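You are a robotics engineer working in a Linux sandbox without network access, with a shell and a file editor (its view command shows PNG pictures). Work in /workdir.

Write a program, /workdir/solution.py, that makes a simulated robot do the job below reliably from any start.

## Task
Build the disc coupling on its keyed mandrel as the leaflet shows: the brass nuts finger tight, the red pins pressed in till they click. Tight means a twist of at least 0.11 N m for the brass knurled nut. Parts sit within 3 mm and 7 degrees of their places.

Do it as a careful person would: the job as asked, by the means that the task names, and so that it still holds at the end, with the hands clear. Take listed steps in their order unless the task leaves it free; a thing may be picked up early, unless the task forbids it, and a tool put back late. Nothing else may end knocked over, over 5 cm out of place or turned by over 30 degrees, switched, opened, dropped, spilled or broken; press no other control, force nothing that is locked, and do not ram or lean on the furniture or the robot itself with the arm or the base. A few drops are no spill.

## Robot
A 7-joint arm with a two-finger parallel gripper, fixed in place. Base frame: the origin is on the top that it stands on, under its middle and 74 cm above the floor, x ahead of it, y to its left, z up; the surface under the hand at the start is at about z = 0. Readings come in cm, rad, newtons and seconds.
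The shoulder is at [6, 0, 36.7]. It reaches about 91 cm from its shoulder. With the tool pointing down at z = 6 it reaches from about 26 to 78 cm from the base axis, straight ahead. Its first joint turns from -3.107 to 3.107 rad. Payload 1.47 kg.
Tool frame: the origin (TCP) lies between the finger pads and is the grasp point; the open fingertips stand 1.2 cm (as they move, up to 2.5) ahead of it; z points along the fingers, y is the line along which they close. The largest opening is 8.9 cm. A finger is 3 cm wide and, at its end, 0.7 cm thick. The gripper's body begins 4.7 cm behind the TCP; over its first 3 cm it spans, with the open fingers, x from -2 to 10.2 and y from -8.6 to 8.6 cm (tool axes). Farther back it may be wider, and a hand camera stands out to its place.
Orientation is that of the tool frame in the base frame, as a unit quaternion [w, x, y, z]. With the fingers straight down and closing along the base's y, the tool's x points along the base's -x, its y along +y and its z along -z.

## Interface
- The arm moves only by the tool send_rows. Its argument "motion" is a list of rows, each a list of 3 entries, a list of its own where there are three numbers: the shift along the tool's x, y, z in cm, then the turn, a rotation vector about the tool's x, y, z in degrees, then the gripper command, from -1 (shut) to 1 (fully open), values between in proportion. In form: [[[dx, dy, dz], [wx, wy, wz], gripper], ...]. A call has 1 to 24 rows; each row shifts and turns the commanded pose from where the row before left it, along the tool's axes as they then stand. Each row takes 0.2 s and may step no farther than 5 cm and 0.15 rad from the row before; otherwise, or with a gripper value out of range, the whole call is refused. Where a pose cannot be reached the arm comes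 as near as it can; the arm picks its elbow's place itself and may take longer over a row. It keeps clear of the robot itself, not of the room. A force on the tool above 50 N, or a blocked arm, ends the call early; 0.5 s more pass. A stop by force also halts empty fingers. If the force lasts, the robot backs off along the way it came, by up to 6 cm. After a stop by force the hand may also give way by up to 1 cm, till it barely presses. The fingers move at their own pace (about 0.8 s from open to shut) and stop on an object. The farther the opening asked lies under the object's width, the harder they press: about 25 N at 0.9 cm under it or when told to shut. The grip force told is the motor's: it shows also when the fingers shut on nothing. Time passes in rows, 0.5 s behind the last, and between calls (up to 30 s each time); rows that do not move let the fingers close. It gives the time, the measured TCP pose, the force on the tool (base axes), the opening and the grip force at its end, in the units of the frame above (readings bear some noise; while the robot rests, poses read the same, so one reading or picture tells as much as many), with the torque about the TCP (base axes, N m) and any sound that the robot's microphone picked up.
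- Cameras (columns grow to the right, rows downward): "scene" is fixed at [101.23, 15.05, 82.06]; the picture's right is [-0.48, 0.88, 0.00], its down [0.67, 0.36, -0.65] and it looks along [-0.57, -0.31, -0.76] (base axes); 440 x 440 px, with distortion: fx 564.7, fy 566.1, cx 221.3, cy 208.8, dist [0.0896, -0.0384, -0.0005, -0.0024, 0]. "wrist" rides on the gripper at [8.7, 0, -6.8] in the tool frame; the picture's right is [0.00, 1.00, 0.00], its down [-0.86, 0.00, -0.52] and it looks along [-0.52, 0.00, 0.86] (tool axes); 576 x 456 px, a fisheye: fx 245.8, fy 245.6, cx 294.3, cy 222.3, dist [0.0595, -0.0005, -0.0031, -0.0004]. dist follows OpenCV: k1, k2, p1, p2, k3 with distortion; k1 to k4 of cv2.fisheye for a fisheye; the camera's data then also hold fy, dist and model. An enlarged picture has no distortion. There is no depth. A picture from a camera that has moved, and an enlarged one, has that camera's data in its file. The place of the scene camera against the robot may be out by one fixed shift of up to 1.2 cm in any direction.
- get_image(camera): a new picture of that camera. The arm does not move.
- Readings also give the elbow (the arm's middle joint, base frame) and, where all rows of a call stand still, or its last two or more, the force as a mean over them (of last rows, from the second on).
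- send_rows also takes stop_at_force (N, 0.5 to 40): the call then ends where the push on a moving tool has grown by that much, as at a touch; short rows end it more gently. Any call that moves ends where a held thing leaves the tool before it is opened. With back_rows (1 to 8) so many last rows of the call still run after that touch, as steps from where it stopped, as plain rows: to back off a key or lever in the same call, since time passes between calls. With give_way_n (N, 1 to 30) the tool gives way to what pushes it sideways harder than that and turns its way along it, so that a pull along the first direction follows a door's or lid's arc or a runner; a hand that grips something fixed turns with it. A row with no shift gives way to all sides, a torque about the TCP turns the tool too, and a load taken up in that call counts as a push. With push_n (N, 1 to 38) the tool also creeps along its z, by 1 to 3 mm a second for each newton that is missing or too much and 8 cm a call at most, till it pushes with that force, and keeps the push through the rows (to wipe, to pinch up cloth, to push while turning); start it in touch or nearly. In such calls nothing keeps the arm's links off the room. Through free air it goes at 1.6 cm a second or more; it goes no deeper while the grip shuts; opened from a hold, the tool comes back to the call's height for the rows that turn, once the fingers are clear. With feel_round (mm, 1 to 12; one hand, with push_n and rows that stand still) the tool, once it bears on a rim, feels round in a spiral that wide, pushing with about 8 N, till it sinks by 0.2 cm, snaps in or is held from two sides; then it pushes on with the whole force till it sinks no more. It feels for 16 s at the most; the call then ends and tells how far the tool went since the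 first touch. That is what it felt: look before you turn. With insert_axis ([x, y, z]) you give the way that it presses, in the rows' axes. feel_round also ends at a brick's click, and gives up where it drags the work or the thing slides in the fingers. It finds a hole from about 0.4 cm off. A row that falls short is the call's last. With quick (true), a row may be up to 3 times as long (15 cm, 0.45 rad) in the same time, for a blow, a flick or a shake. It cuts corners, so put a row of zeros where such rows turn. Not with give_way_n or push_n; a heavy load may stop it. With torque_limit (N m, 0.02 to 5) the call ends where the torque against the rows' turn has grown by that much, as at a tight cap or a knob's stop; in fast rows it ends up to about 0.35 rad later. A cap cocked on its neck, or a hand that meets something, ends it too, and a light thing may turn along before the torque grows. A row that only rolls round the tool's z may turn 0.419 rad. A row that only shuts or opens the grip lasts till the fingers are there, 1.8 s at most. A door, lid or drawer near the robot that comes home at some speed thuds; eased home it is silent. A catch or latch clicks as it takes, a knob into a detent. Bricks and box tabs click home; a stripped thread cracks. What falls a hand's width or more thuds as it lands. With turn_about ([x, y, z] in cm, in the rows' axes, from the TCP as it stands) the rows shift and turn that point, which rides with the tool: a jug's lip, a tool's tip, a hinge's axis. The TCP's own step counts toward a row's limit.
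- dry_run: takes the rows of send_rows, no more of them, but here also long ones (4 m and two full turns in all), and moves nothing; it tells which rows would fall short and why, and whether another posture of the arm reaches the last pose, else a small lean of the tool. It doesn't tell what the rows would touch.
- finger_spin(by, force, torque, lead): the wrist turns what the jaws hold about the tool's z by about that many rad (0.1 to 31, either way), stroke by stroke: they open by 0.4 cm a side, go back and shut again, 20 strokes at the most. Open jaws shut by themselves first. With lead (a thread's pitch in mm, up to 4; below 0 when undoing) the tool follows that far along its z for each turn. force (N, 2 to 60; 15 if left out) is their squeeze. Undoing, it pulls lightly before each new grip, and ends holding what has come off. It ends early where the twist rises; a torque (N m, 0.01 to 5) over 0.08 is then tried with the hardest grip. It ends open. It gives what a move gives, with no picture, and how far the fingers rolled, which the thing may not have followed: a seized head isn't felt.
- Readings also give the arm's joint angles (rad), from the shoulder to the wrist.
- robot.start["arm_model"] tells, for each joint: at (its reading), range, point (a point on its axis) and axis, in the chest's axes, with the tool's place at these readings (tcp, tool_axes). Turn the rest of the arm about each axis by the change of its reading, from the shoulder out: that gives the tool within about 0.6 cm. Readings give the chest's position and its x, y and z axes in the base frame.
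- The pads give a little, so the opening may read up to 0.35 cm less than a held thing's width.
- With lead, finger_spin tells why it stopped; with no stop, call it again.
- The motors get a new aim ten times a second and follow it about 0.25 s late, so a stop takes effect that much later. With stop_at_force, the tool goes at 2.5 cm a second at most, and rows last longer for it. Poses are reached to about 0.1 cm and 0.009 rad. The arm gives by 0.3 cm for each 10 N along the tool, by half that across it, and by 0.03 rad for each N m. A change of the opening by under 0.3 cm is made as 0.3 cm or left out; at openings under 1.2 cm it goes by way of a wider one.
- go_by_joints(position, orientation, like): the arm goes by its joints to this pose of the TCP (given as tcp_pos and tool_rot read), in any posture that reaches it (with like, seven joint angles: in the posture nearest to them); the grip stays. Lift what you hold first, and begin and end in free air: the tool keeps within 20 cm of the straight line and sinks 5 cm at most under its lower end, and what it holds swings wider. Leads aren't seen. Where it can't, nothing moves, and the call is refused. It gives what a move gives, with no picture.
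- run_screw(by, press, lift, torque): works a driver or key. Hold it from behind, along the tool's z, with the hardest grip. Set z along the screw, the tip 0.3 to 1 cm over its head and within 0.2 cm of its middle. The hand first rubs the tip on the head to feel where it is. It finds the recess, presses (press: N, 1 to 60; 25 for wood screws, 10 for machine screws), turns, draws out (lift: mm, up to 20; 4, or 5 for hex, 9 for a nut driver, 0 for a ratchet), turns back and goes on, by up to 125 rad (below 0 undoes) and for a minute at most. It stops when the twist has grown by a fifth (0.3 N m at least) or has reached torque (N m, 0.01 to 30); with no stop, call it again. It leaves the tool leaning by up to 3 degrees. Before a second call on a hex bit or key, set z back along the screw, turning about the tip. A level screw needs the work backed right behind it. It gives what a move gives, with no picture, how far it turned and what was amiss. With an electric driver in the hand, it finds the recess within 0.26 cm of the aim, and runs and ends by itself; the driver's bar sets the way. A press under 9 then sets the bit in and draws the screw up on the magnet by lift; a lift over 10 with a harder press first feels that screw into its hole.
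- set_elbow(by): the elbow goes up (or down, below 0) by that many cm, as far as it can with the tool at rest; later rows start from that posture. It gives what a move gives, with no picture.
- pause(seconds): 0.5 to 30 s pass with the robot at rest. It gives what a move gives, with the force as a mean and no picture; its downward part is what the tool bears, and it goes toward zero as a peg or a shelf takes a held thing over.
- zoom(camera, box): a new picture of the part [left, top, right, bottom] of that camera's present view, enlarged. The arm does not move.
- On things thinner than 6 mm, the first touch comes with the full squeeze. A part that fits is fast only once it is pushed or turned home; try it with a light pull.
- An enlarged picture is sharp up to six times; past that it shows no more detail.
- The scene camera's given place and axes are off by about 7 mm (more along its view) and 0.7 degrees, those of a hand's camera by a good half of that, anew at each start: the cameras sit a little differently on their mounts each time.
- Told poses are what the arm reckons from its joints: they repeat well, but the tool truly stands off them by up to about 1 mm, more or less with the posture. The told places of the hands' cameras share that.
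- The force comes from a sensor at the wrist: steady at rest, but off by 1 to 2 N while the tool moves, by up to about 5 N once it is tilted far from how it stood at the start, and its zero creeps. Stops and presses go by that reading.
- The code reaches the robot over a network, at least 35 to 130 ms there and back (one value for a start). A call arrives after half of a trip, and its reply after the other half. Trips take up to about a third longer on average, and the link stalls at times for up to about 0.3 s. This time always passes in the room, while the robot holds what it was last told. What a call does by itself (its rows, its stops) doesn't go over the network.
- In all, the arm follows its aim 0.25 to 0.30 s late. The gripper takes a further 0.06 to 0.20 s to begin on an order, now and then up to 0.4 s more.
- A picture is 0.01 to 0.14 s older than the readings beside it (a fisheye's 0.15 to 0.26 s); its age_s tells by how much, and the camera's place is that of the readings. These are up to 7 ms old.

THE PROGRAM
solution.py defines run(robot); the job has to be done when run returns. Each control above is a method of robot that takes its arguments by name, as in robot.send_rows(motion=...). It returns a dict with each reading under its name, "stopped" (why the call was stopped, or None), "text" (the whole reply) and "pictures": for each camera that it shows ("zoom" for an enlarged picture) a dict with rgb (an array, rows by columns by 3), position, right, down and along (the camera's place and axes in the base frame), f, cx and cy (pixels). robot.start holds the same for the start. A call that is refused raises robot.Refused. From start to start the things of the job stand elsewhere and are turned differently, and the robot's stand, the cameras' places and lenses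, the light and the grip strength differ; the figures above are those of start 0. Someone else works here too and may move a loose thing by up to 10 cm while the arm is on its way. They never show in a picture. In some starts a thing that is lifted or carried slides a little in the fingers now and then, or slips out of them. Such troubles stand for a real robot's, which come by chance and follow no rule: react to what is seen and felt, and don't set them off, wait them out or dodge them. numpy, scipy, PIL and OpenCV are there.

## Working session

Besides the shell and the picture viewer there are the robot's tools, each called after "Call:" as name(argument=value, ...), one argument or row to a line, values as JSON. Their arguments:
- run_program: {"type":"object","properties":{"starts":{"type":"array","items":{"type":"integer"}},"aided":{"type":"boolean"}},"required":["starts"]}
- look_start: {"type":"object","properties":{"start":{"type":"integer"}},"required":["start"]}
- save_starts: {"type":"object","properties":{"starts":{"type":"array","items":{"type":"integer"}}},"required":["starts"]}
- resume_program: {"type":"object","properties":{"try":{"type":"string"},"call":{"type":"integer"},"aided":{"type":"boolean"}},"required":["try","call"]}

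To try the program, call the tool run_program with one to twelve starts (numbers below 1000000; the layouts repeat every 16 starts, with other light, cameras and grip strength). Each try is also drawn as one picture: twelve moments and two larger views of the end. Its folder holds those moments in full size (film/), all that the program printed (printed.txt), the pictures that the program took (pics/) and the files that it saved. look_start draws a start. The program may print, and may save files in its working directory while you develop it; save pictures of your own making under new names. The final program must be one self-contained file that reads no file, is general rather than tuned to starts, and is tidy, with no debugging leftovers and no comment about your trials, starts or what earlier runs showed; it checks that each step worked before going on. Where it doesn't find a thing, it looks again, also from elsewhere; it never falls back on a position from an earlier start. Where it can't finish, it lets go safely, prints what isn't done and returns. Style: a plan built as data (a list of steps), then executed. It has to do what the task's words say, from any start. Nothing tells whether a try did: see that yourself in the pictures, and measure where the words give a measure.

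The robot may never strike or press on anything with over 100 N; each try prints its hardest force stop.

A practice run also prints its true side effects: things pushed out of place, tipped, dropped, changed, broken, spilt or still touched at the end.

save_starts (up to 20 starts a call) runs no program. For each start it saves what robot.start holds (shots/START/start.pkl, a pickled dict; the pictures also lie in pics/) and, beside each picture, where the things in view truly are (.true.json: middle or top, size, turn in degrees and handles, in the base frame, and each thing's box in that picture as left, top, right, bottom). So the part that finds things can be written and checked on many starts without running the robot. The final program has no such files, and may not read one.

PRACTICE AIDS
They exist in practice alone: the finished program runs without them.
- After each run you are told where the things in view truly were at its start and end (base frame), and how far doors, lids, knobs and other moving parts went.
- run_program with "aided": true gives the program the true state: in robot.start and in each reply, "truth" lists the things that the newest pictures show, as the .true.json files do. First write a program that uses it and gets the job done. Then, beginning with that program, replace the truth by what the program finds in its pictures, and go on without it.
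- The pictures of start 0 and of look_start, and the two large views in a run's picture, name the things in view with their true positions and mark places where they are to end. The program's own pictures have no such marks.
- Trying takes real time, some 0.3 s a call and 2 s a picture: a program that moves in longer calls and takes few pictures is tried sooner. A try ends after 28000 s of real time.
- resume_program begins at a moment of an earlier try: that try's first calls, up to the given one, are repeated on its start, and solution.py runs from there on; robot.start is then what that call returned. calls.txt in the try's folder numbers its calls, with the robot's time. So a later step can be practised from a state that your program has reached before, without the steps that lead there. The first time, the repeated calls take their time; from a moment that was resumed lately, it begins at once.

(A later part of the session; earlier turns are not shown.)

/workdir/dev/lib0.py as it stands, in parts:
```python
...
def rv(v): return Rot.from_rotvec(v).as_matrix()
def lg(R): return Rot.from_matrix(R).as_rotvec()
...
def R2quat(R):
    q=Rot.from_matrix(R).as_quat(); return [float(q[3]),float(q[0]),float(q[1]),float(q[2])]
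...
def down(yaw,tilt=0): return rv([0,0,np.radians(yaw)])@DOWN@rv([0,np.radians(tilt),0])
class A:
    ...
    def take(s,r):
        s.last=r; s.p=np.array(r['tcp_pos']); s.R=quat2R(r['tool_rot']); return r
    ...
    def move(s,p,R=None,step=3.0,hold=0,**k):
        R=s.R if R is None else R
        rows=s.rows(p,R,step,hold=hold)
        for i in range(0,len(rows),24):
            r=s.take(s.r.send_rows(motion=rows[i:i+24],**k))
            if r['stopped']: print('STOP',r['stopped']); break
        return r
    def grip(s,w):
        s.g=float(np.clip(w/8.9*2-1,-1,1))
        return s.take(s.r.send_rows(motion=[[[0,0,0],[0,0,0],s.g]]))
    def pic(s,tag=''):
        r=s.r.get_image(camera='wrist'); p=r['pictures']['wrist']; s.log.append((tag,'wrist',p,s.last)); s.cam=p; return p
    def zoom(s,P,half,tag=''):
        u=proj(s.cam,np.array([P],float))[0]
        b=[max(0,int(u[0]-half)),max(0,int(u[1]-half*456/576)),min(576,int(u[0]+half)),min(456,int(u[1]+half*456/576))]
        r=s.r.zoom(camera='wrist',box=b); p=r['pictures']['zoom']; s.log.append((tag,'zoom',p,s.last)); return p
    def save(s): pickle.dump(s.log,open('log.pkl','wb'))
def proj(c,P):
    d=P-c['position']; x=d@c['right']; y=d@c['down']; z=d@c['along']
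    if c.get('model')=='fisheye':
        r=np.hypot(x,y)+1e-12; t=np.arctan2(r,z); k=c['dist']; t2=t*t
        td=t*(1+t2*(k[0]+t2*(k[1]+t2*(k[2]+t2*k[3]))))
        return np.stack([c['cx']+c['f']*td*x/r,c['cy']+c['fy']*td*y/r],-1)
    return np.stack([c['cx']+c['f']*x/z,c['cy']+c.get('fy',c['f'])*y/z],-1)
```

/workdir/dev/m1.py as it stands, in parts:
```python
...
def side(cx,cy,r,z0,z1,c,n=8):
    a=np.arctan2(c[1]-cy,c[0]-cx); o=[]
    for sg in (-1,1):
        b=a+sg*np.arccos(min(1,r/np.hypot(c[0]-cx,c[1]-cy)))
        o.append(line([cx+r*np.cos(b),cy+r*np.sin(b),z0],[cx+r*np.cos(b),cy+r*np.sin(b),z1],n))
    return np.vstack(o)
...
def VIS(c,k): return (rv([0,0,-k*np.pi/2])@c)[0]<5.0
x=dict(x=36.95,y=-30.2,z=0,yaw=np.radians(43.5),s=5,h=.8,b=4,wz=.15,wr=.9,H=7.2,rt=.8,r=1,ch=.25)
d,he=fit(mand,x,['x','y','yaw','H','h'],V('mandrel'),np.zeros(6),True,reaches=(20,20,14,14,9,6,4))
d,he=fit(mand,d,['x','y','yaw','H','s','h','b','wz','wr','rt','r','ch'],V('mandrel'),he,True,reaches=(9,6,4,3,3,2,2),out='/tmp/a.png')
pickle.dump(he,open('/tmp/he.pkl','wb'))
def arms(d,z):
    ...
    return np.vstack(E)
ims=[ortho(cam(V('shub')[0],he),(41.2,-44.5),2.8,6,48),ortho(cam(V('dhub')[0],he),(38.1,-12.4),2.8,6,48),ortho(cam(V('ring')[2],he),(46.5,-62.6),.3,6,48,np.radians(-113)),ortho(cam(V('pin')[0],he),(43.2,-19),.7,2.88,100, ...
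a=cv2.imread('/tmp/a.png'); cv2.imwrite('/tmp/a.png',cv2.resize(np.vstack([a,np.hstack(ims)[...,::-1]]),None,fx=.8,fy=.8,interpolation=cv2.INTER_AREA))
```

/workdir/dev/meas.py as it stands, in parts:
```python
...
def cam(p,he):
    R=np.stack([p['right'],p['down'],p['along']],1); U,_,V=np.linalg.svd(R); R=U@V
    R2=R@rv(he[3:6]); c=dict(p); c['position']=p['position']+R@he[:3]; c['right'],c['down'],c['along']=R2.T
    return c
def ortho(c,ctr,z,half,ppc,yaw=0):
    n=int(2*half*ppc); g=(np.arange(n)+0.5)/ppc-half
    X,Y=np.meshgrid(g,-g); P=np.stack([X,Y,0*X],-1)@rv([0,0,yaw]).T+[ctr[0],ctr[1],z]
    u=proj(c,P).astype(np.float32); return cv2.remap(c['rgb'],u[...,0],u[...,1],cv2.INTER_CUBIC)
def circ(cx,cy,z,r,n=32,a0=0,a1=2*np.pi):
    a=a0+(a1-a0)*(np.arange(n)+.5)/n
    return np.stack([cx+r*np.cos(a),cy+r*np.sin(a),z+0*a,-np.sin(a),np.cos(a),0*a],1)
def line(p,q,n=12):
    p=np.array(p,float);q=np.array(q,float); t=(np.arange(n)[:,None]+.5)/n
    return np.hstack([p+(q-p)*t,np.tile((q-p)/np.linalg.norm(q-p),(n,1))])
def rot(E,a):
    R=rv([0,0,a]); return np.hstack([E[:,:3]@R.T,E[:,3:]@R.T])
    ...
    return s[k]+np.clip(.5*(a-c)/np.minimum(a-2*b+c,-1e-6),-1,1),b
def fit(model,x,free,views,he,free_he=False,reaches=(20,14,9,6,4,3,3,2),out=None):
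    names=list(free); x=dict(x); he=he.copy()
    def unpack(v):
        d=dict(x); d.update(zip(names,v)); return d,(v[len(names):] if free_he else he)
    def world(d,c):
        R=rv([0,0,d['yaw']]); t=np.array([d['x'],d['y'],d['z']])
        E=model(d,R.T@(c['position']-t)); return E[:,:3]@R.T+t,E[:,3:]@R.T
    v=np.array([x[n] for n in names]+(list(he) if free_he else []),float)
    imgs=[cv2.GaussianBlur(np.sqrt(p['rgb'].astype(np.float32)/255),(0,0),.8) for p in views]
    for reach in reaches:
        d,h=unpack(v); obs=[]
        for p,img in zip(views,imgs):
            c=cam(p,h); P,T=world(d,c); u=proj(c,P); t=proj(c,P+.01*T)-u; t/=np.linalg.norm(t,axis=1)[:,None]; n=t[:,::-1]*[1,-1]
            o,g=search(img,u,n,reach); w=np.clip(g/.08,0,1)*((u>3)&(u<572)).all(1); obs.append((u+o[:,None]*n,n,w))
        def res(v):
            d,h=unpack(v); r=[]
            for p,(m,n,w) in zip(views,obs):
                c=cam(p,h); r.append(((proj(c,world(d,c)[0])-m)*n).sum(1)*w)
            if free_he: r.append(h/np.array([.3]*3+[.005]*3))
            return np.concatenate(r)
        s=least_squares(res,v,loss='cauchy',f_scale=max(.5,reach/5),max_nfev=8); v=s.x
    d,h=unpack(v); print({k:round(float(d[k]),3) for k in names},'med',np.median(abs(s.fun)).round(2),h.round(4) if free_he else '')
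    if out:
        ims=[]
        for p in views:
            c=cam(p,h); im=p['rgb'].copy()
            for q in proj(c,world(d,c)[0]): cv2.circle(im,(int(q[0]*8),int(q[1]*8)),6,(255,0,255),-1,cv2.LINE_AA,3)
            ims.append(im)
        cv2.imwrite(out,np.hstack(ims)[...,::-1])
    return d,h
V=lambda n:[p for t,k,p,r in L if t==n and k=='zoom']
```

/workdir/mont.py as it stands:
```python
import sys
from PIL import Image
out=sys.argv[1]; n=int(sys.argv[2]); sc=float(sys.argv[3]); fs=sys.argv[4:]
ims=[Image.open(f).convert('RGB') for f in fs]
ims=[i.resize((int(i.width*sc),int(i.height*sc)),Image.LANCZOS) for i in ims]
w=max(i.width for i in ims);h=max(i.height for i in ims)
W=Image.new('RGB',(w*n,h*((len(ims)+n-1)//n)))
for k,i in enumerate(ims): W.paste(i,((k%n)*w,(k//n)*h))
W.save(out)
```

View /tmp/a.png

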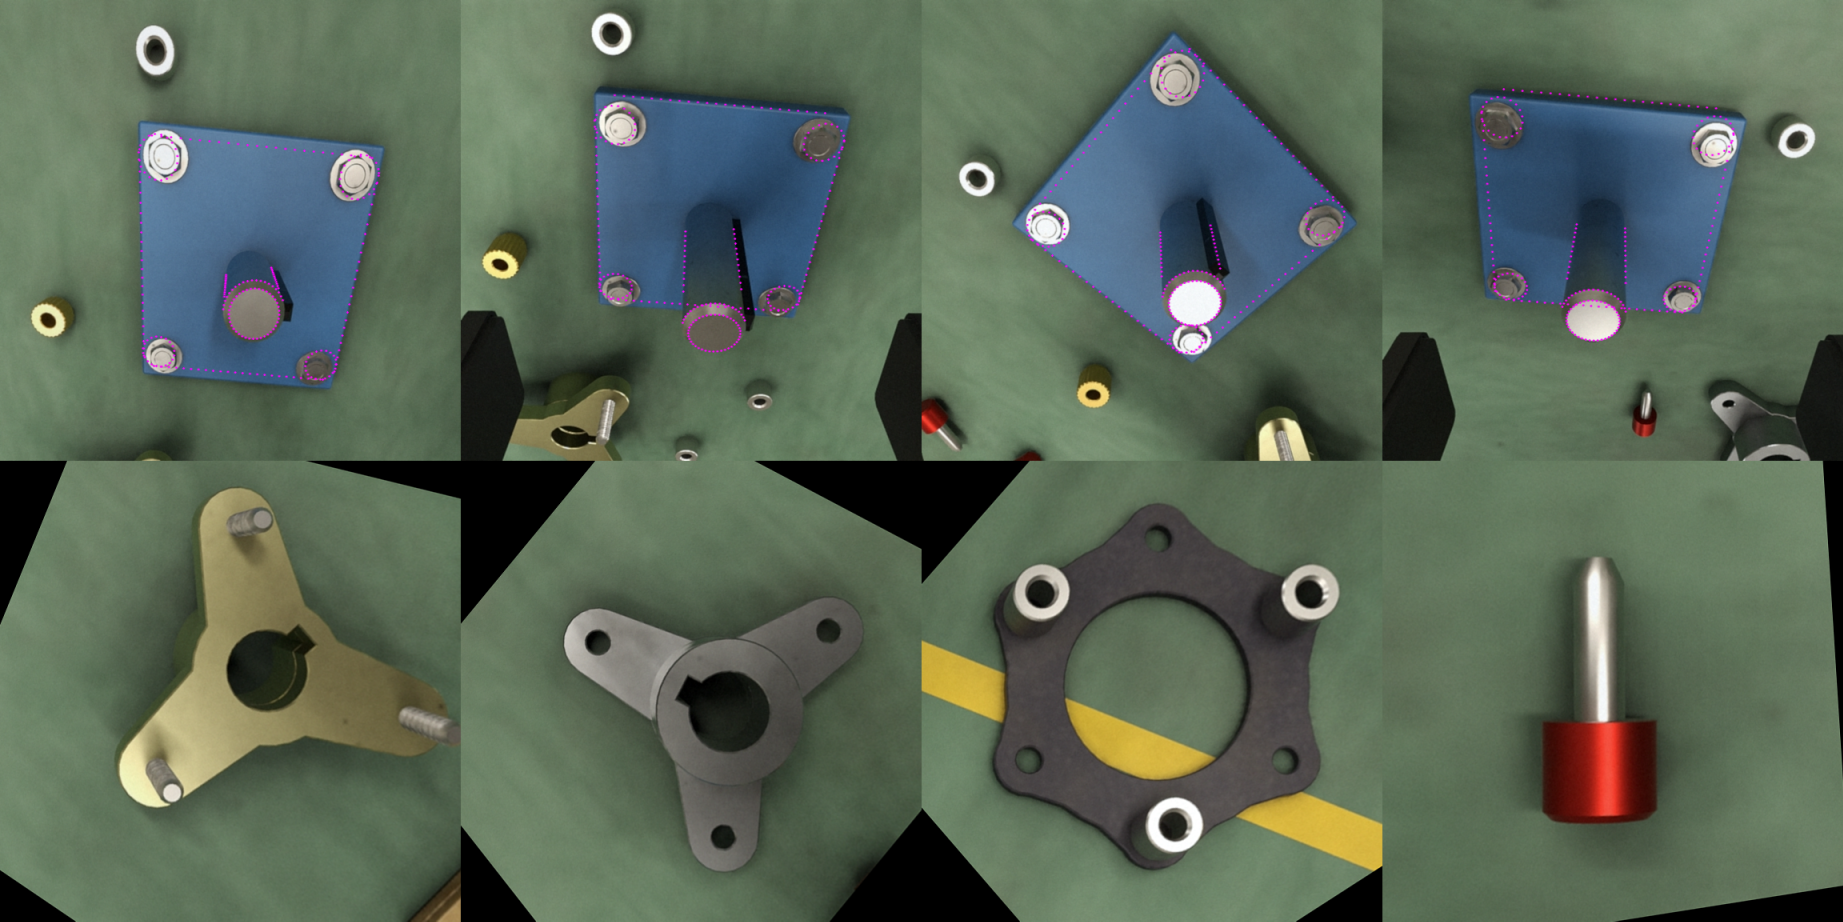

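```bash
cd /workdir/dev && python3 - <<'E'
s=open('meas.py').read()
s=s.replace("out=None):","out=None,blue=False):").replace("    for reach in reaches:\n","    if blue: imgs=[np.repeat(3*i[...,2:]/(i.sum(-1,keepdims=True)+.05),3,2) for i in imgs]\n    for reach in reaches:\n")
open('meas.py','w').write(s)
s=open('m1.py').read()
a=s.index("d,he=fit(mand,x"); b=s.index("pickle.dump(he")
s=s[:a]+'''def plate(d,c): return np.vstack([rot(line([d['s'],-4.7,d['h']*VIS(c,k)],[d['s'],4.7,d['h']*VIS(c,k)],24),k*np.pi/2) for k in range(4)])
x['H']=7.7
d,he=fit(plate,x,['x','y','yaw'],V('mandrel'),np.zeros(6),True,reaches=(30,20,14,9,6,4),blue=True)
d,he=fit(plate,d,['x','y','yaw','s','h'],V('mandrel'),he,True,reaches=(6,4,3),blue=True)
d,he=fit(mand,d,['H','b','wz','wr'],V('mandrel'),he,False,reaches=(14,9,6,4,3))
d,he=fit(mand,d,['x','y','yaw','H','s','h','b','wz','wr','rt','r','ch'],V('mandrel'),he,True,reaches=(4,3,3,2,2),out='/tmp/a.png')
'''+s[b:s.index("ims=[ortho")]+'''
x.update(x=41.2+.95,y=-44.5+.1,yaw=np.radians(42))
x.update(x=41.2+(335-288)/48,y=-44.5-(261-288)/48)
d,_=fit(shub,x,['x','y','yaw'],V('shub'),he,reaches=(20,14,9,6))
d,_=fit(shub,d,['x','y','yaw','R','rt','w','w2','rb','kd','kw','h','H','st','sr','rB'],V('shub'),he,reaches=(9,6,4,3,3,2),out='/tmp/b.png')
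x.update(x=38.1+.4,y=-12.4-.55,yaw=np.radians(153),a0=0,h=.8,H=2.8,rh=.33)
d,_=fit(dhub,x,['x','y','yaw'],V('dhub'),he,reaches=(20,14,9,6))
d,_=fit(dhub,d,['x','y','yaw','R','rt','w','w2','rb','kd','kw','h','H','rh','rB'],V('dhub'),he,reaches=(9,6,4,3,3,2),out='/tmp/c.png')
def ring(d,c):
    E=[circ(0,0,d['h'],d['ri'],40)]
    for k in range(3):
        a=k*2*np.pi/3
        E+=[rot(circ(d['R'],0,d['H'],d['ro'],16),a),rot(circ(d['R'],0,d['H'],d['rc'],12),a),rot(circ(-d['R'],0,d['h'],d['rh'],12),a),rot(circ(-d['R'],0,d['h'],d['rl'],8,np.pi-.7,np.pi+.7),a)]
    return np.vstack(E)
x=dict(x=46.5,y=-62.6,z=0,yaw=np.radians(-113-90),h=.3,H=1.3,R=3.8,ri=2.4,ro=.68,rc=.4,rh=.33,rl=.9)
d,_=fit(ring,x,['x','y','yaw'],V('ring'),he,reaches=(14,9,6))
d,_=fit(ring,d,['x','y','yaw','R','h','H','ri','ro','rc','rh','rl'],V('ring'),he,reaches=(9,6,4,3,3,2),out='/tmp/d.png')
o=ortho(cam(V('ring')[2],he),(d['x'],d['y']),d['h'],6,96,d['yaw'])
pol=cv2.warpPolar(o,(576,360),(575.5,575.5),576,cv2.INTER_LINEAR)
m=(pol[...,1].astype(int)-pol[...,2]>10)
rr=np.array([330+np.argmax(m[i,330:]) for i in range(360)])/96
print(np.min([rr[(np.arange(-30,31,3)+k)%360] for k in (60,180,300)],0).round(2))
def cyl(d,c): return np.vstack([circ(0,0,d['H'],d['ro'],32),circ(0,0,d['H'],d['rc'],20),side(0,0,d['r'],.2,d['H']-.1,c)])
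fit(cyl,dict(x=48.2,y=-35.6,z=0,yaw=0,H=1,ro=.68,rc=.41,r=.7),['x','y','H','ro','rc','r'],V('bush'),he,reaches=(9,6,4,3,3,2))
fit(cyl,dict(x=56.7,y=-29.2,z=0,yaw=0,H=1.6,ro=.78,rc=.36,r=.8),['x','y','H','ro','rc','r'],V('nut'),he,reaches=(9,6,4,3,3,2))
cv2.imwrite('/tmp/a.png',cv2.resize(np.vstack([cv2.imread('/tmp/%s.png'%k)[:,:1728] for k in 'abcd']),None,fx=.62,fy=.62,interpolation=cv2.INTER_AREA))
'''
open('m1.py','w').write(s)
E
python3 m1.py
```

```text
{'x': 36.727, 'y': -29.962, 'yaw': 0.78} med 0.37 [-0.0213 -0.3896 -0.5118 -0.0161 -0.0131 -0.0031]
{'x': 36.707, 'y': -29.944, 'yaw': 0.787, 's': 4.79, 'h': 0.774} med 0.1 [-0.0822 -0.2192  0.423  -0.004  -0.0084 -0.0094]
{'H': 7.574, 'b': 3.937, 'wz': 0.115, 'wr': 0.837} med 0.52 
{'x': 36.722, 'y': -29.966, 'yaw': 0.785, 'H': 7.799, 's': 4.71, 'h': 1.127, 'b': 3.935, 'wz': -0.017, 'wr': 0.858, 'rt': 0.762, 'r': 0.976, 'ch': 0.226} med 0.22 [ 0.0021 -0.0344  0.2259 -0.0025 -0.0134 -0.0105]
{'x': 42.037, 'y': -43.899, 'yaw': 0.728} med 1.7 
{'x': 41.993, 'y': -43.868, 'yaw': 0.727, 'R': 3.765, 'rt': 0.968, 'w': 1.248, 'w2': 0.99, 'rb': 1.025, 'kd': 1.358, 'kw': 0.344, 'h': 2.953, 'H': 5.098, 'st': 0.2, 'sr': 0.284, 'rB': 1.906} med 0.69 
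{'x': 38.925, 'y': -12.842, 'yaw': 2.621} med 1.11 
{'x': 38.99, 'y': -12.821, 'yaw': 2.669, 'R': 3.757, 'rt': 0.972, 'w': 1.253, 'w2': 0.991, 'rb': 1.014, 'kd': 1.347, 'kw': 0.334, 'h': 1.038, 'H': 2.94, 'rh': 0.328, 'rB': 1.866} med 0.5 
{'x': 46.462, 'y': -62.579, 'yaw': -3.549} med 1.09 
{'x': 46.453, 'y': -62.565, 'yaw': -3.547, 'R': 3.774, 'h': 0.306, 'H': 1.288, 'ri': 2.379, 'ro': 0.684, 'rc': 0.33, 'rh': 0.339, 'rl': 0.9} med 0.54 
[3.86 3.86 3.86 3.91 3.99 4.09 4.22 4.4  4.54 3.52 3.46 3.53 4.54 4.38
 4.2  4.08 3.98 3.9  3.85 3.85 3.88]
{'x': 48.151, 'y': -35.575, 'H': 1.075, 'ro': 0.684, 'rc': 0.369, 'r': 0.652} med 0.93 
{'x': 56.678, 'y': -29.18, 'H': 1.737, 'ro': 0.752, 'rc': 0.331, 'r': 0.743} med 0.73 
```

View /tmp/a.png

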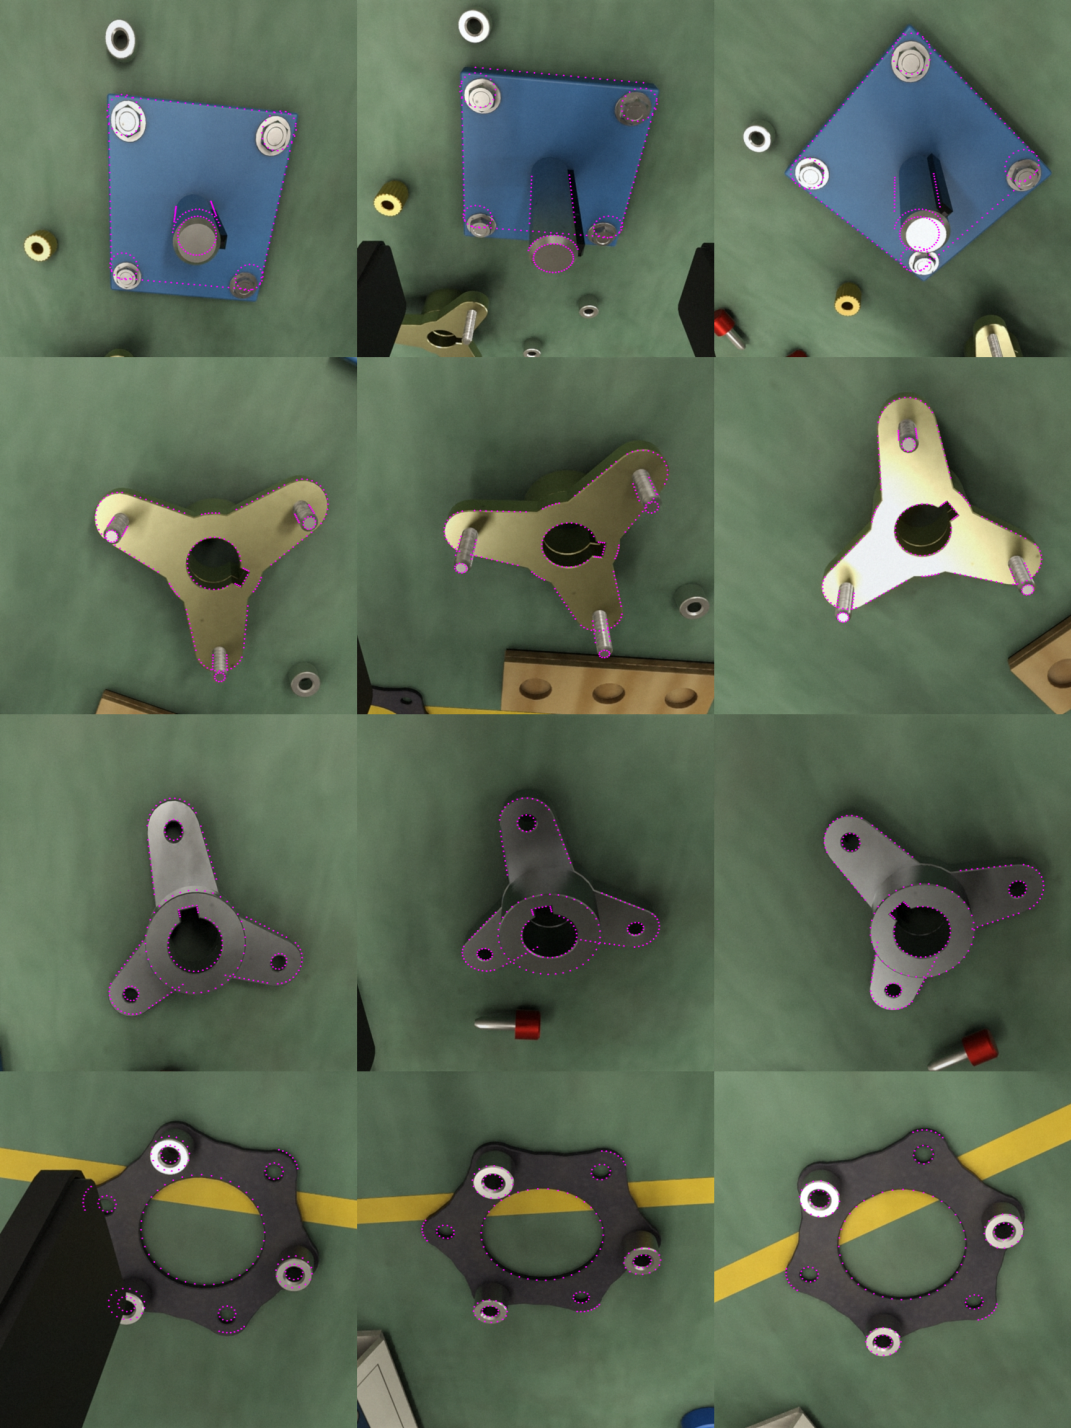

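```bash
cd /workdir/dev && python3 - <<'E'
s=open('m1.py').read()
a=s.index("def plate"); b=s.index("pickle.dump(he")
s=s[:a]+'''def plate(d,c):
    E=[]
    for k in range(4):
        s,t=(d['s'],d['t']) if k%2==0 else (d['t'],d['s'])
        z=d['h']*VIS(c,k); E.append(rot(line([s,-t+.3,z],[s,t-.3,z],24),k*np.pi/2))
    return np.vstack(E)
def mand(d,c):
    E=[plate(d,c)]
    for i in(-1,1):
        for j in(-1,1): E.append(circ(i*d['b'],j*d['b2'],d['h']+d['wz'],d['wr'],20))
    E.append(circ(d['mx'],d['my'],d['H'],d['rt'],40))
    a=np.arctan2(c[1],c[0])
    E.append(circ(d['mx'],d['my'],d['H']-d['ch'],d['r'],20,a-1.4,a+1.4))
    E.append(side(d['mx'],d['my'],d['r'],2,6,c,12))
    return np.vstack(E)
x.update(H=7.6,s=4.8,t=5.2,b=3.8,b2=4.2,mx=0,my=0)
d,he=fit(plate,x,['x','y','yaw'],V('mandrel'),np.zeros(6),True,reaches=(30,20,14,9,6,4),blue=True)
d,he=fit(plate,d,['x','y','yaw','s','t','h'],V('mandrel'),he,True,reaches=(6,4,3),blue=True)
d,he=fit(mand,d,['H','b','b2','wz','wr'],V('mandrel'),he,False,reaches=(14,9,6,4,3))
d,he=fit(mand,d,['x','y','yaw','H','s','t','h','b','b2','wz','wr','rt','r','ch','mx','my'],V('mandrel'),he,True,reaches=(4,3,3,2,2),out='/tmp/a.png')
'''+s[b:s.index("cv2.imwrite('/tmp/a.png',cv2.resize")]
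open('m1.py','w').write(s)
E
python3 m1.py; python3 ../mont.py /tmp/a.png 1 0.75 /tmp/a.png
```

```text
{'x': 36.991, 'y': -30.227, 'yaw': 0.788} med 0.2 [-0.1681 -0.2677  0.3515 -0.0072 -0.0045 -0.0088]
{'x': 36.991, 'y': -30.225, 'yaw': 0.788, 's': 4.795, 't': 5.192, 'h': 0.764} med 0.18 [-0.1662 -0.2399  0.4115 -0.005  -0.0045 -0.0087]
{'H': 7.145, 'b': 3.701, 'b2': 4.1, 'wz': 0.147, 'wr': 0.879} med 0.41 
{'x': 37.0, 'y': -30.228, 'yaw': 0.789, 'H': 7.459, 's': 4.724, 't': 5.116, 'h': 1.137, 'b': 3.701, 'b2': 4.102, 'wz': 0.066, 'wr': 0.878, 'rt': 0.804, 'r': 0.994, 'ch': 0.274, 'mx': -0.011, 'my': 0.027} med 0.26 [-0.219  -0.1075  0.1636 -0.0062 -0.0021 -0.0082]
{'x': 42.038, 'y': -43.9, 'yaw': 0.727} med 1.23 
{'x': 42.008, 'y': -43.879, 'yaw': 0.728, 'R': 3.793, 'rt': 0.97, 'w': 1.253, 'w2': 0.996, 'rb': 1.033, 'kd': 1.364, 'kw': 0.342, 'h': 2.926, 'H': 5.059, 'st': 0.202, 'sr': 0.3, 'rB': 1.918} med 0.35 
{'x': 39.077, 'y': -12.892, 'yaw': 2.668} med 1.24 
{'x': 39.028, 'y': -12.837, 'yaw': 2.667, 'R': 3.794, 'rt': 0.975, 'w': 1.262, 'w2': 0.999, 'rb': 1.021, 'kd': 1.356, 'kw': 0.332, 'h': 0.993, 'H': 2.885, 'rh': 0.331, 'rB': 1.888} med 0.5 
{'x': 46.506, 'y': -62.587, 'yaw': -3.547} med 0.92 
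{'x': 46.545, 'y': -62.656, 'yaw': -3.548, 'R': 3.822, 'h': 0.186, 'H': 1.168, 'ri': 2.411, 'ro': 0.688, 'rc': 0.322, 'rh': 0.333, 'rl': 0.911} med 0.59 
[3.91 3.89 3.9  3.92 4.02 4.1  4.24 4.42 4.57 3.55 3.49 3.54 4.57 4.42
 4.23 4.1  4.01 3.92 3.88 3.88 3.91]
{'x': 48.168, 'y': -35.584, 'H': 1.024, 'ro': 0.69, 'rc': 0.332, 'r': 0.652} med 0.74 
{'x': 56.7, 'y': -29.18, 'H': 1.681, 'ro': 0.767, 'rc': 0.334, 'r': 0.791} med 0.67 
```

View /tmp/a.png

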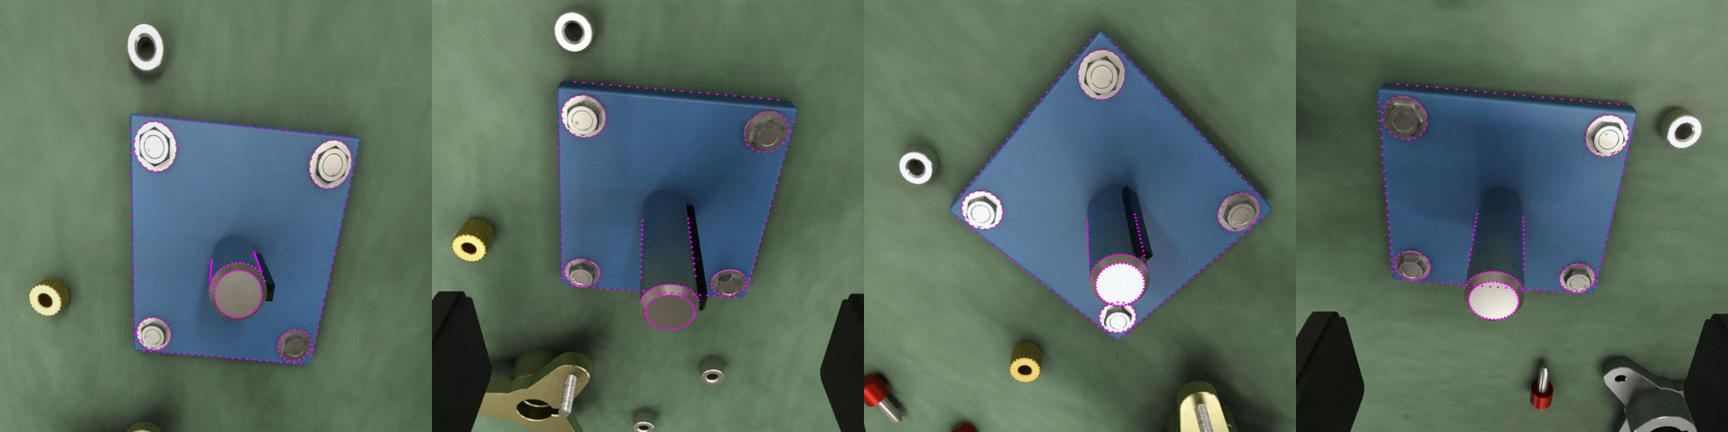

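```bash
cd /workdir && cat > dev/kin0.py <<'E'
def rodr(ax,a):
    K=np.array([[0,-ax[2],ax[1]],[ax[2],0,-ax[0]],[-ax[1],ax[0],0]])
    return np.eye(3)+np.sin(a)[:,None,None]*K+(1-np.cos(a))[:,None,None]*(K@K)
class Kin:
    def __init__(s,st):
        m=st['arm_model']; o=np.array(st['chest position'])
        s.at=np.array(m['at']); s.lo,s.hi=np.array(m['range']).T; s.pt=np.array(m['point'])+o
        s.ax=np.array(m['axis']); s.ax/=np.linalg.norm(s.ax,axis=1)[:,None]; s.tcp=np.array(m['tcp'])+o; s.R0=Rot.from_matrix(np.array(m['tool_axes']).T).as_matrix()
    def fk(s,q):
        n=len(q); R=np.tile(np.eye(3),(n,1,1)); t=np.zeros((n,3)); P=[];W=[]
        for i in range(7):
            P.append(R@s.pt[i]+t); W.append(R@s.ax[i])
            R=R@rodr(s.ax[i],q[:,i]-s.at[i]); t=P[-1]-R@s.pt[i]
        return R@s.tcp+t,R@s.R0,np.stack(P,1),np.stack(W,1)
    def ik(s,p,R,q,it=60):
        q=q.copy(); wt=np.array([1,1,.15,1,1,1,1.])
        for k in range(it):
            x,M,P,W=s.fk(q); e=np.hstack([(p-x)/30,Rot.from_matrix(R@M.transpose(0,2,1)).as_rotvec()])
            J=np.concatenate([np.cross(W,x[:,None]-P)/30,W],2).transpose(0,2,1)*wt
            d=(J.transpose(0,2,1)@np.linalg.solve(J@J.transpose(0,2,1)+1e-3*np.eye(6),e[...,None]))[...,0]*wt
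            q=np.clip(q+d/np.maximum(1,abs(d).max(1)/.4)[:,None],s.lo,s.hi)
        return q,np.linalg.norm(e,axis=1)*30
    def solve(s,p,R):
        az=np.arctan2(p[1],p[0]-6); q=np.array([[az,0,0,2.2,0,1,j] for j in(-2,0,2)],float)
        q,e=s.ik(np.array([p]*3,float),np.array([R]*3),q); k=np.argmin(e+.01*abs(q[:,4])); return q[k],e[k]
E
cat > dev/t2.py <<'E'
def run(robot):
    a=A(robot); K=Kin(robot.start)
    def go(p,R):
        q,e=K.solve(p,R); t=a.last['time_s']
        try: r=a.take(robot.go_by_joints(position=[float(x) for x in p],orientation=R2quat(R),like=[float(x) for x in q]))
        except robot.Refused as x: print('REFUSED',p,q.round(2),e.round(2),x); return
        print(p,q.round(2),e.round(2),'->',r['joint angles'],r['tcp_pos'],np.degrees(lg(a.R.T@R)).round(2),round(r['time_s']-t,1),r['stopped'],K.fk(np.array([r['joint angles']]))[0].round(2))
    sc=robot.start['pictures']['scene']
    def szoom(P,half):
        u=proj(sc,np.array([P],float))[0]
        p=robot.zoom(camera='scene',box=[int(np.clip(x,0,440)) for x in(u[0]-half,u[1]-half,u[0]+half,u[1]+half)])['pictures']['zoom']; a.log.append(('g','scene',p,a.last))
    P=np.array([55,-30,24.])
    for yaw,w in ((5,8.9),(5,2.4),(95,2.4),(185,2.4)):
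        R=rv([0,0,np.radians(5)])@rv([0,np.radians(-25),0])@down(yaw-5)
        go(P,R); a.grip(w); szoom(P-R[:,2]*9,125)
    print(a.last['text'])
    go([50,-12,8],down(120))
    for w in (8.9,7.5,6.8,5.5,4,3,2.2,1.5,0):
        a.grip(w); a.move([50,-12,3.3]); r=a.move([50,-12,0.5],step=.15,stop_at_force=3); r2=a.take(robot.pause(seconds=.5))
        print(w,r['opening'],r['tcp_pos'],r['wrist_force'],r2['tcp_pos'],r2['mean force'])
        if w==8.9: print(r['text'])
        r=a.take(robot.send_rows(motion=[[[0,0,-1],[0,0,0],a.g]])); print('  up1',r['tcp_pos'])
        if w in (8.9,1.5,4): a.pic('f'); a.zoom(a.p,160 if w>5 else 90,'f')
    a.grip(2.4); a.move([50,-12,10])
    go([40,-12,10],down(120)); go([40,-12,10],down(-60)); go([40,-12,10.3],down(-60)); go([40,-12.05,10.3],down(-60))
    go([30,0,14],down(0+90)); a.pic('stand'); go([28,0,18],down(0,25)); a.pic('stand')
    for x,t in ((24,0),(22,0),(20,0),(20,15),(18,15),(18,25),(18,35)):
        R=down(0,t); q,e=K.solve([x,2,2.5],R); d=a.R.T@(np.array([x,2,2.5])-a.p)
        print(x,t,q.round(2),e.round(2),robot.dry_run(motion=[[[float(v) for v in d],[float(v) for v in np.degrees(lg(a.R.T@R))],a.g]])['text'])
    szoom([3,0,8],100)
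    a.save()
E
cat dev/lib0.py dev/kin0.py dev/t2.py > solution.py
```

```text
(no output)
```

Call:
run_program(
  starts=[4],
  aided=true,
)

```text
start 4: the program ran to its end; ended at 90 s after 82 calls; force stops 0; side effects: none; picture: runs/006_start4/film.png
truly, at the start (base frame, cm): studded hub middle [41.2, -44.5, 2.5], turned 132.0 degrees; bushed flex ring middle [46.5, -62.6, 0.7], turned -113.0 degrees; drilled hub middle [38.1, -12.4, 1.4], turned -117.0 degrees; spacer bush middle [49.6, -42.3, 0.5], turned -160.0 degrees; spacer bush middle [28.9, -28.0, 0.5], turned 147.0 degrees; spacer bush middle [48.2, -35.6, 0.5], turned 42.0 degrees; brass knurled nut middle [56.7, -29.2, 0.8], turned -12.0 degrees; red drive pin middle [43.2, -19.0, 0.7], turned 137.0 degrees; brass knurled nut middle [32.5, -38.4, 0.8], turned 103.0 degrees; red drive pin middle [27.5, -44.6, 0.7], turned -145.0 degrees; brass knurled nut middle [25.3, -17.6, 0.8], turned 25.0 degrees; red drive pin middle [24.3, -41.1, 0.7], turned -66.0 degrees; pin block middle [18.2, -15.1, 1.2], turned 135.0 degrees
truly, at the end (base frame, cm): studded hub middle [41.2, -44.5, 2.5], turned 132.0 degrees; bushed flex ring middle [46.5, -62.6, 0.7], turned -113.0 degrees; drilled hub middle [38.1, -12.4, 1.4], turned -117.0 degrees; spacer bush middle [49.6, -42.3, 0.5], turned -160.0 degrees; spacer bush middle [28.9, -28.0, 0.5], turned 147.0 degrees; spacer bush middle [48.2, -35.6, 0.5], turned 42.0 degrees; brass knurled nut middle [56.7, -29.2, 0.8], turned -12.0 degrees; red drive pin middle [43.2, -19.0, 0.7], turned 137.0 degrees; brass knurled nut middle [32.5, -38.4, 0.8], turned 103.0 degrees; red drive pin middle [27.5, -44.6, 0.7], turned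 -145.0 degrees; brass knurled nut middle [25.3, -17.6, 0.8], turned 25.0 degrees; red drive pin middle [24.3, -41.1, 0.7], turned -66.0 degrees; pin block middle [18.2, -15.1, 1.2], turned 135.0 degrees
3 -2.44] 0.0 -> [-0.363, 0.162, 0.019, 2.644, -0.005, 0.337, -2.429] [40.01, -12.08, 10.28] [-0.06 -0.1  -0.16] 0.8 None [[ 39.99 -12.08  10.3 ]]
[30, 0, 14] [ 0.   -0.37 -0.    3.05 -0.    0.46  1.57] 0.0 -> [-0.021, -0.375, 0.031, 3.056, 0.021, 0.457, 1.56] [29.98, 0.01, 13.99] [-0.24 -0.08  0.  ] 5.3 None [[30.    0.03 14.01]]
[28, 0, 18] [-0.02 -0.21  0.02  2.72  0.01  1.07  3.05] 2.46 -> [-0.374, -0.234, 0.384, 2.719, 0.087, 1.075, 3.067] [28.01, -0.04, 17.98] [-0.22  0.18 -0.05] 2.5 None [[ 2.803e+01 -2.000e-02  1.800e+01]]
24 0 [ 0.11  0.39  0.    3.13  0.   -0.38 -3.03] 0.0 would fall short: row 1 (row 1: the arm would meet the robot's body; short by 5.2 cm and 0.14 rad; no clear posture reaches the last pose from here; it does with the tool turned by [-0.192, 0.192, 0.0] rad about the base axes)
22 0 [ 0.13  0.42 -0.01  3.16 -0.01 -0.46 -3.01] 1.41 would fall short: row 1 (row 1: the arm would meet the robot's body; short by 4.6 cm and 0.122 rad; no clear posture reaches the last pose from here; it does with the tool turned by [-0.367, 0.367, 0.0] rad about the base axes)
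20 0 [ 0.15  0.46 -0.01  3.16 -0.01 -0.55 -3.  ] 4.42 would fall short: row 1 (row 1: the arm would meet the robot's body; short by 6.0 cm and 0.14 rad; no clear posture reaches the last pose from here; it does with the tool turned by [-0.367, 0.367, 0.0] rad about the base axes)
20 15 [ 0.    0.28  0.08  3.08 -0.02  0.04 -3.04] 0.0 would fall short: row 1 (row 1: the arm would meet the robot's body; short by 6.4 cm and 0.052 rad; no clear posture reaches the last pose from here; it does with the tool turned by [-0.175, 0.192, 0.052] rad about the base axes)
18 15 [ 0.02  0.29  0.04  3.14 -0.13 -0.02 -2.96] 0.0 would fall short: row 1 (row 1: the arm would meet the robot's body; short by 6.3 cm and 0.052 rad; no clear posture reaches the last pose from here; it does with the tool turned by [-0.349, 0.367, 0.105] rad about the base axes)
18 25 [0.15 0.3  0.01 3.   0.25 0.27 3.05] 0.0 would fall short: row 1 (row 1: the arm would meet the robot's body; short by 7.7 cm and 0.0 rad; no clear posture reaches the last pose from here; it does with the tool turned by [0.0, 0.262, 0.0] rad about the base axes)
18 35 [ 0.17  0.38 -0.04  2.86  0.18  0.51  3.05] 0.87 would fall short: row 1 (row 1: the arm would meet the robot's body; short by 1.2 cm and 0.017 rad; no clear posture reaches the last pose from here; it does with the tool turned by [-0.209, 0.0, 0.157] rad about the base axes)
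```

```bash
cd /workdir; d=$(ls -d runs/*|tail -1); cat $d/printed.txt | cut -c1-250| head -22; python3 mont.py /tmp/a.png 4 0.8 $(ls $d/pics/*zoom.png) $(ls $d/pics/*wrist.png | tail -2)
```

```text
[ 55. -30.  24.] [-0.6   0.27  0.    2.08  0.57  0.52  1.99] 0.0 -> [-0.583, 0.272, -0.023, 2.072, 0.576, 0.527, 1.99] [55.04, -30.08, 24.0] [ 0.05 -0.15 -0.08] 2.4 None [[ 55.   -30.1   24.05]]
[ 55. -30.  24.] [-0.6   0.27  0.    2.08  0.57  0.52  1.99] 0.0 -> [-0.583, 0.272, -0.021, 2.073, 0.576, 0.527, 1.99] [55.04, -30.03, 24.02] [ 0.03 -0.15 -0.2 ] 0.9 None [[ 55.03 -29.97  24.01]]
[ 55. -30.  24.] [-0.61  0.27  0.01  2.08  0.57  0.52  0.42] 0.0 -> [-0.641, 0.269, 0.038, 2.08, 0.562, 0.511, 0.422] [54.96, -30.1, 24.03] [-0.18 -0.1   0.09] 2.6 None [[ 54.98 -30.13  24.07]]
[ 55. -30.  24.] [-0.62  0.27  0.01  2.08  0.57  0.52 -1.15] 0.0 -> [-0.665, 0.271, 0.065, 2.08, 0.55, 0.51, -1.14] [54.99, -30.0, 23.98] [-0.09 -0.1   0.15] 2.6 None [[ 55.04 -30.    23.99]]
time_s: 12.4
tcp_pos: [55.0, -30.0, 23.99]
tool_rot: [-0.009, 0.975, 0.042, 0.217]
wrist_force: [0.5, 0.3, -0.2]
mean force: [0.19, 0.09, -0.1]
wrist_torque: [-0.03, 0.05, -0.03]
opening: 2.34
grasp_force: 0.0
joint angles: [-0.663, 0.271, 0.065, 2.08, 0.55, 0.51, -1.136]
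elbow: [16.31, -7.69, 63.48]
joints allow a turn about the tool's z of: [4.363, -2.967]
chest position: [0.01, 0.01, 36.71]
chest axes: [[1.0, 0.0, 0.0], [0.0, 1.0, 0.0], [0.0, 0.0, 1.0]]
[50, -12, 8] [-0.26  0.44 -0.    2.29  0.    0.41  0.78] 0.0 -> [-0.269, 0.442, 0.003, 2.29, 0.002, 0.412, 0.778] [50.0, -11.99, 7.93] [ 0.06  0.1  -0.  ] 3.0 None [[ 49.97 -11.94   7.92]]
STOP stopped in row 16: the force on the tool changed by as much as was asked; the commanded pose now lies on the row's line, as far along as the tool got
8.9 8.89 [50.02, -12.02, 1.2] [0.2, 0.1, 0.7] [50.02, -12.02, 1.2] [0.26, 0.05, 0.39]
time_s: 21.7
tcp_pos: [50.02, -12.02, 1.2]
```

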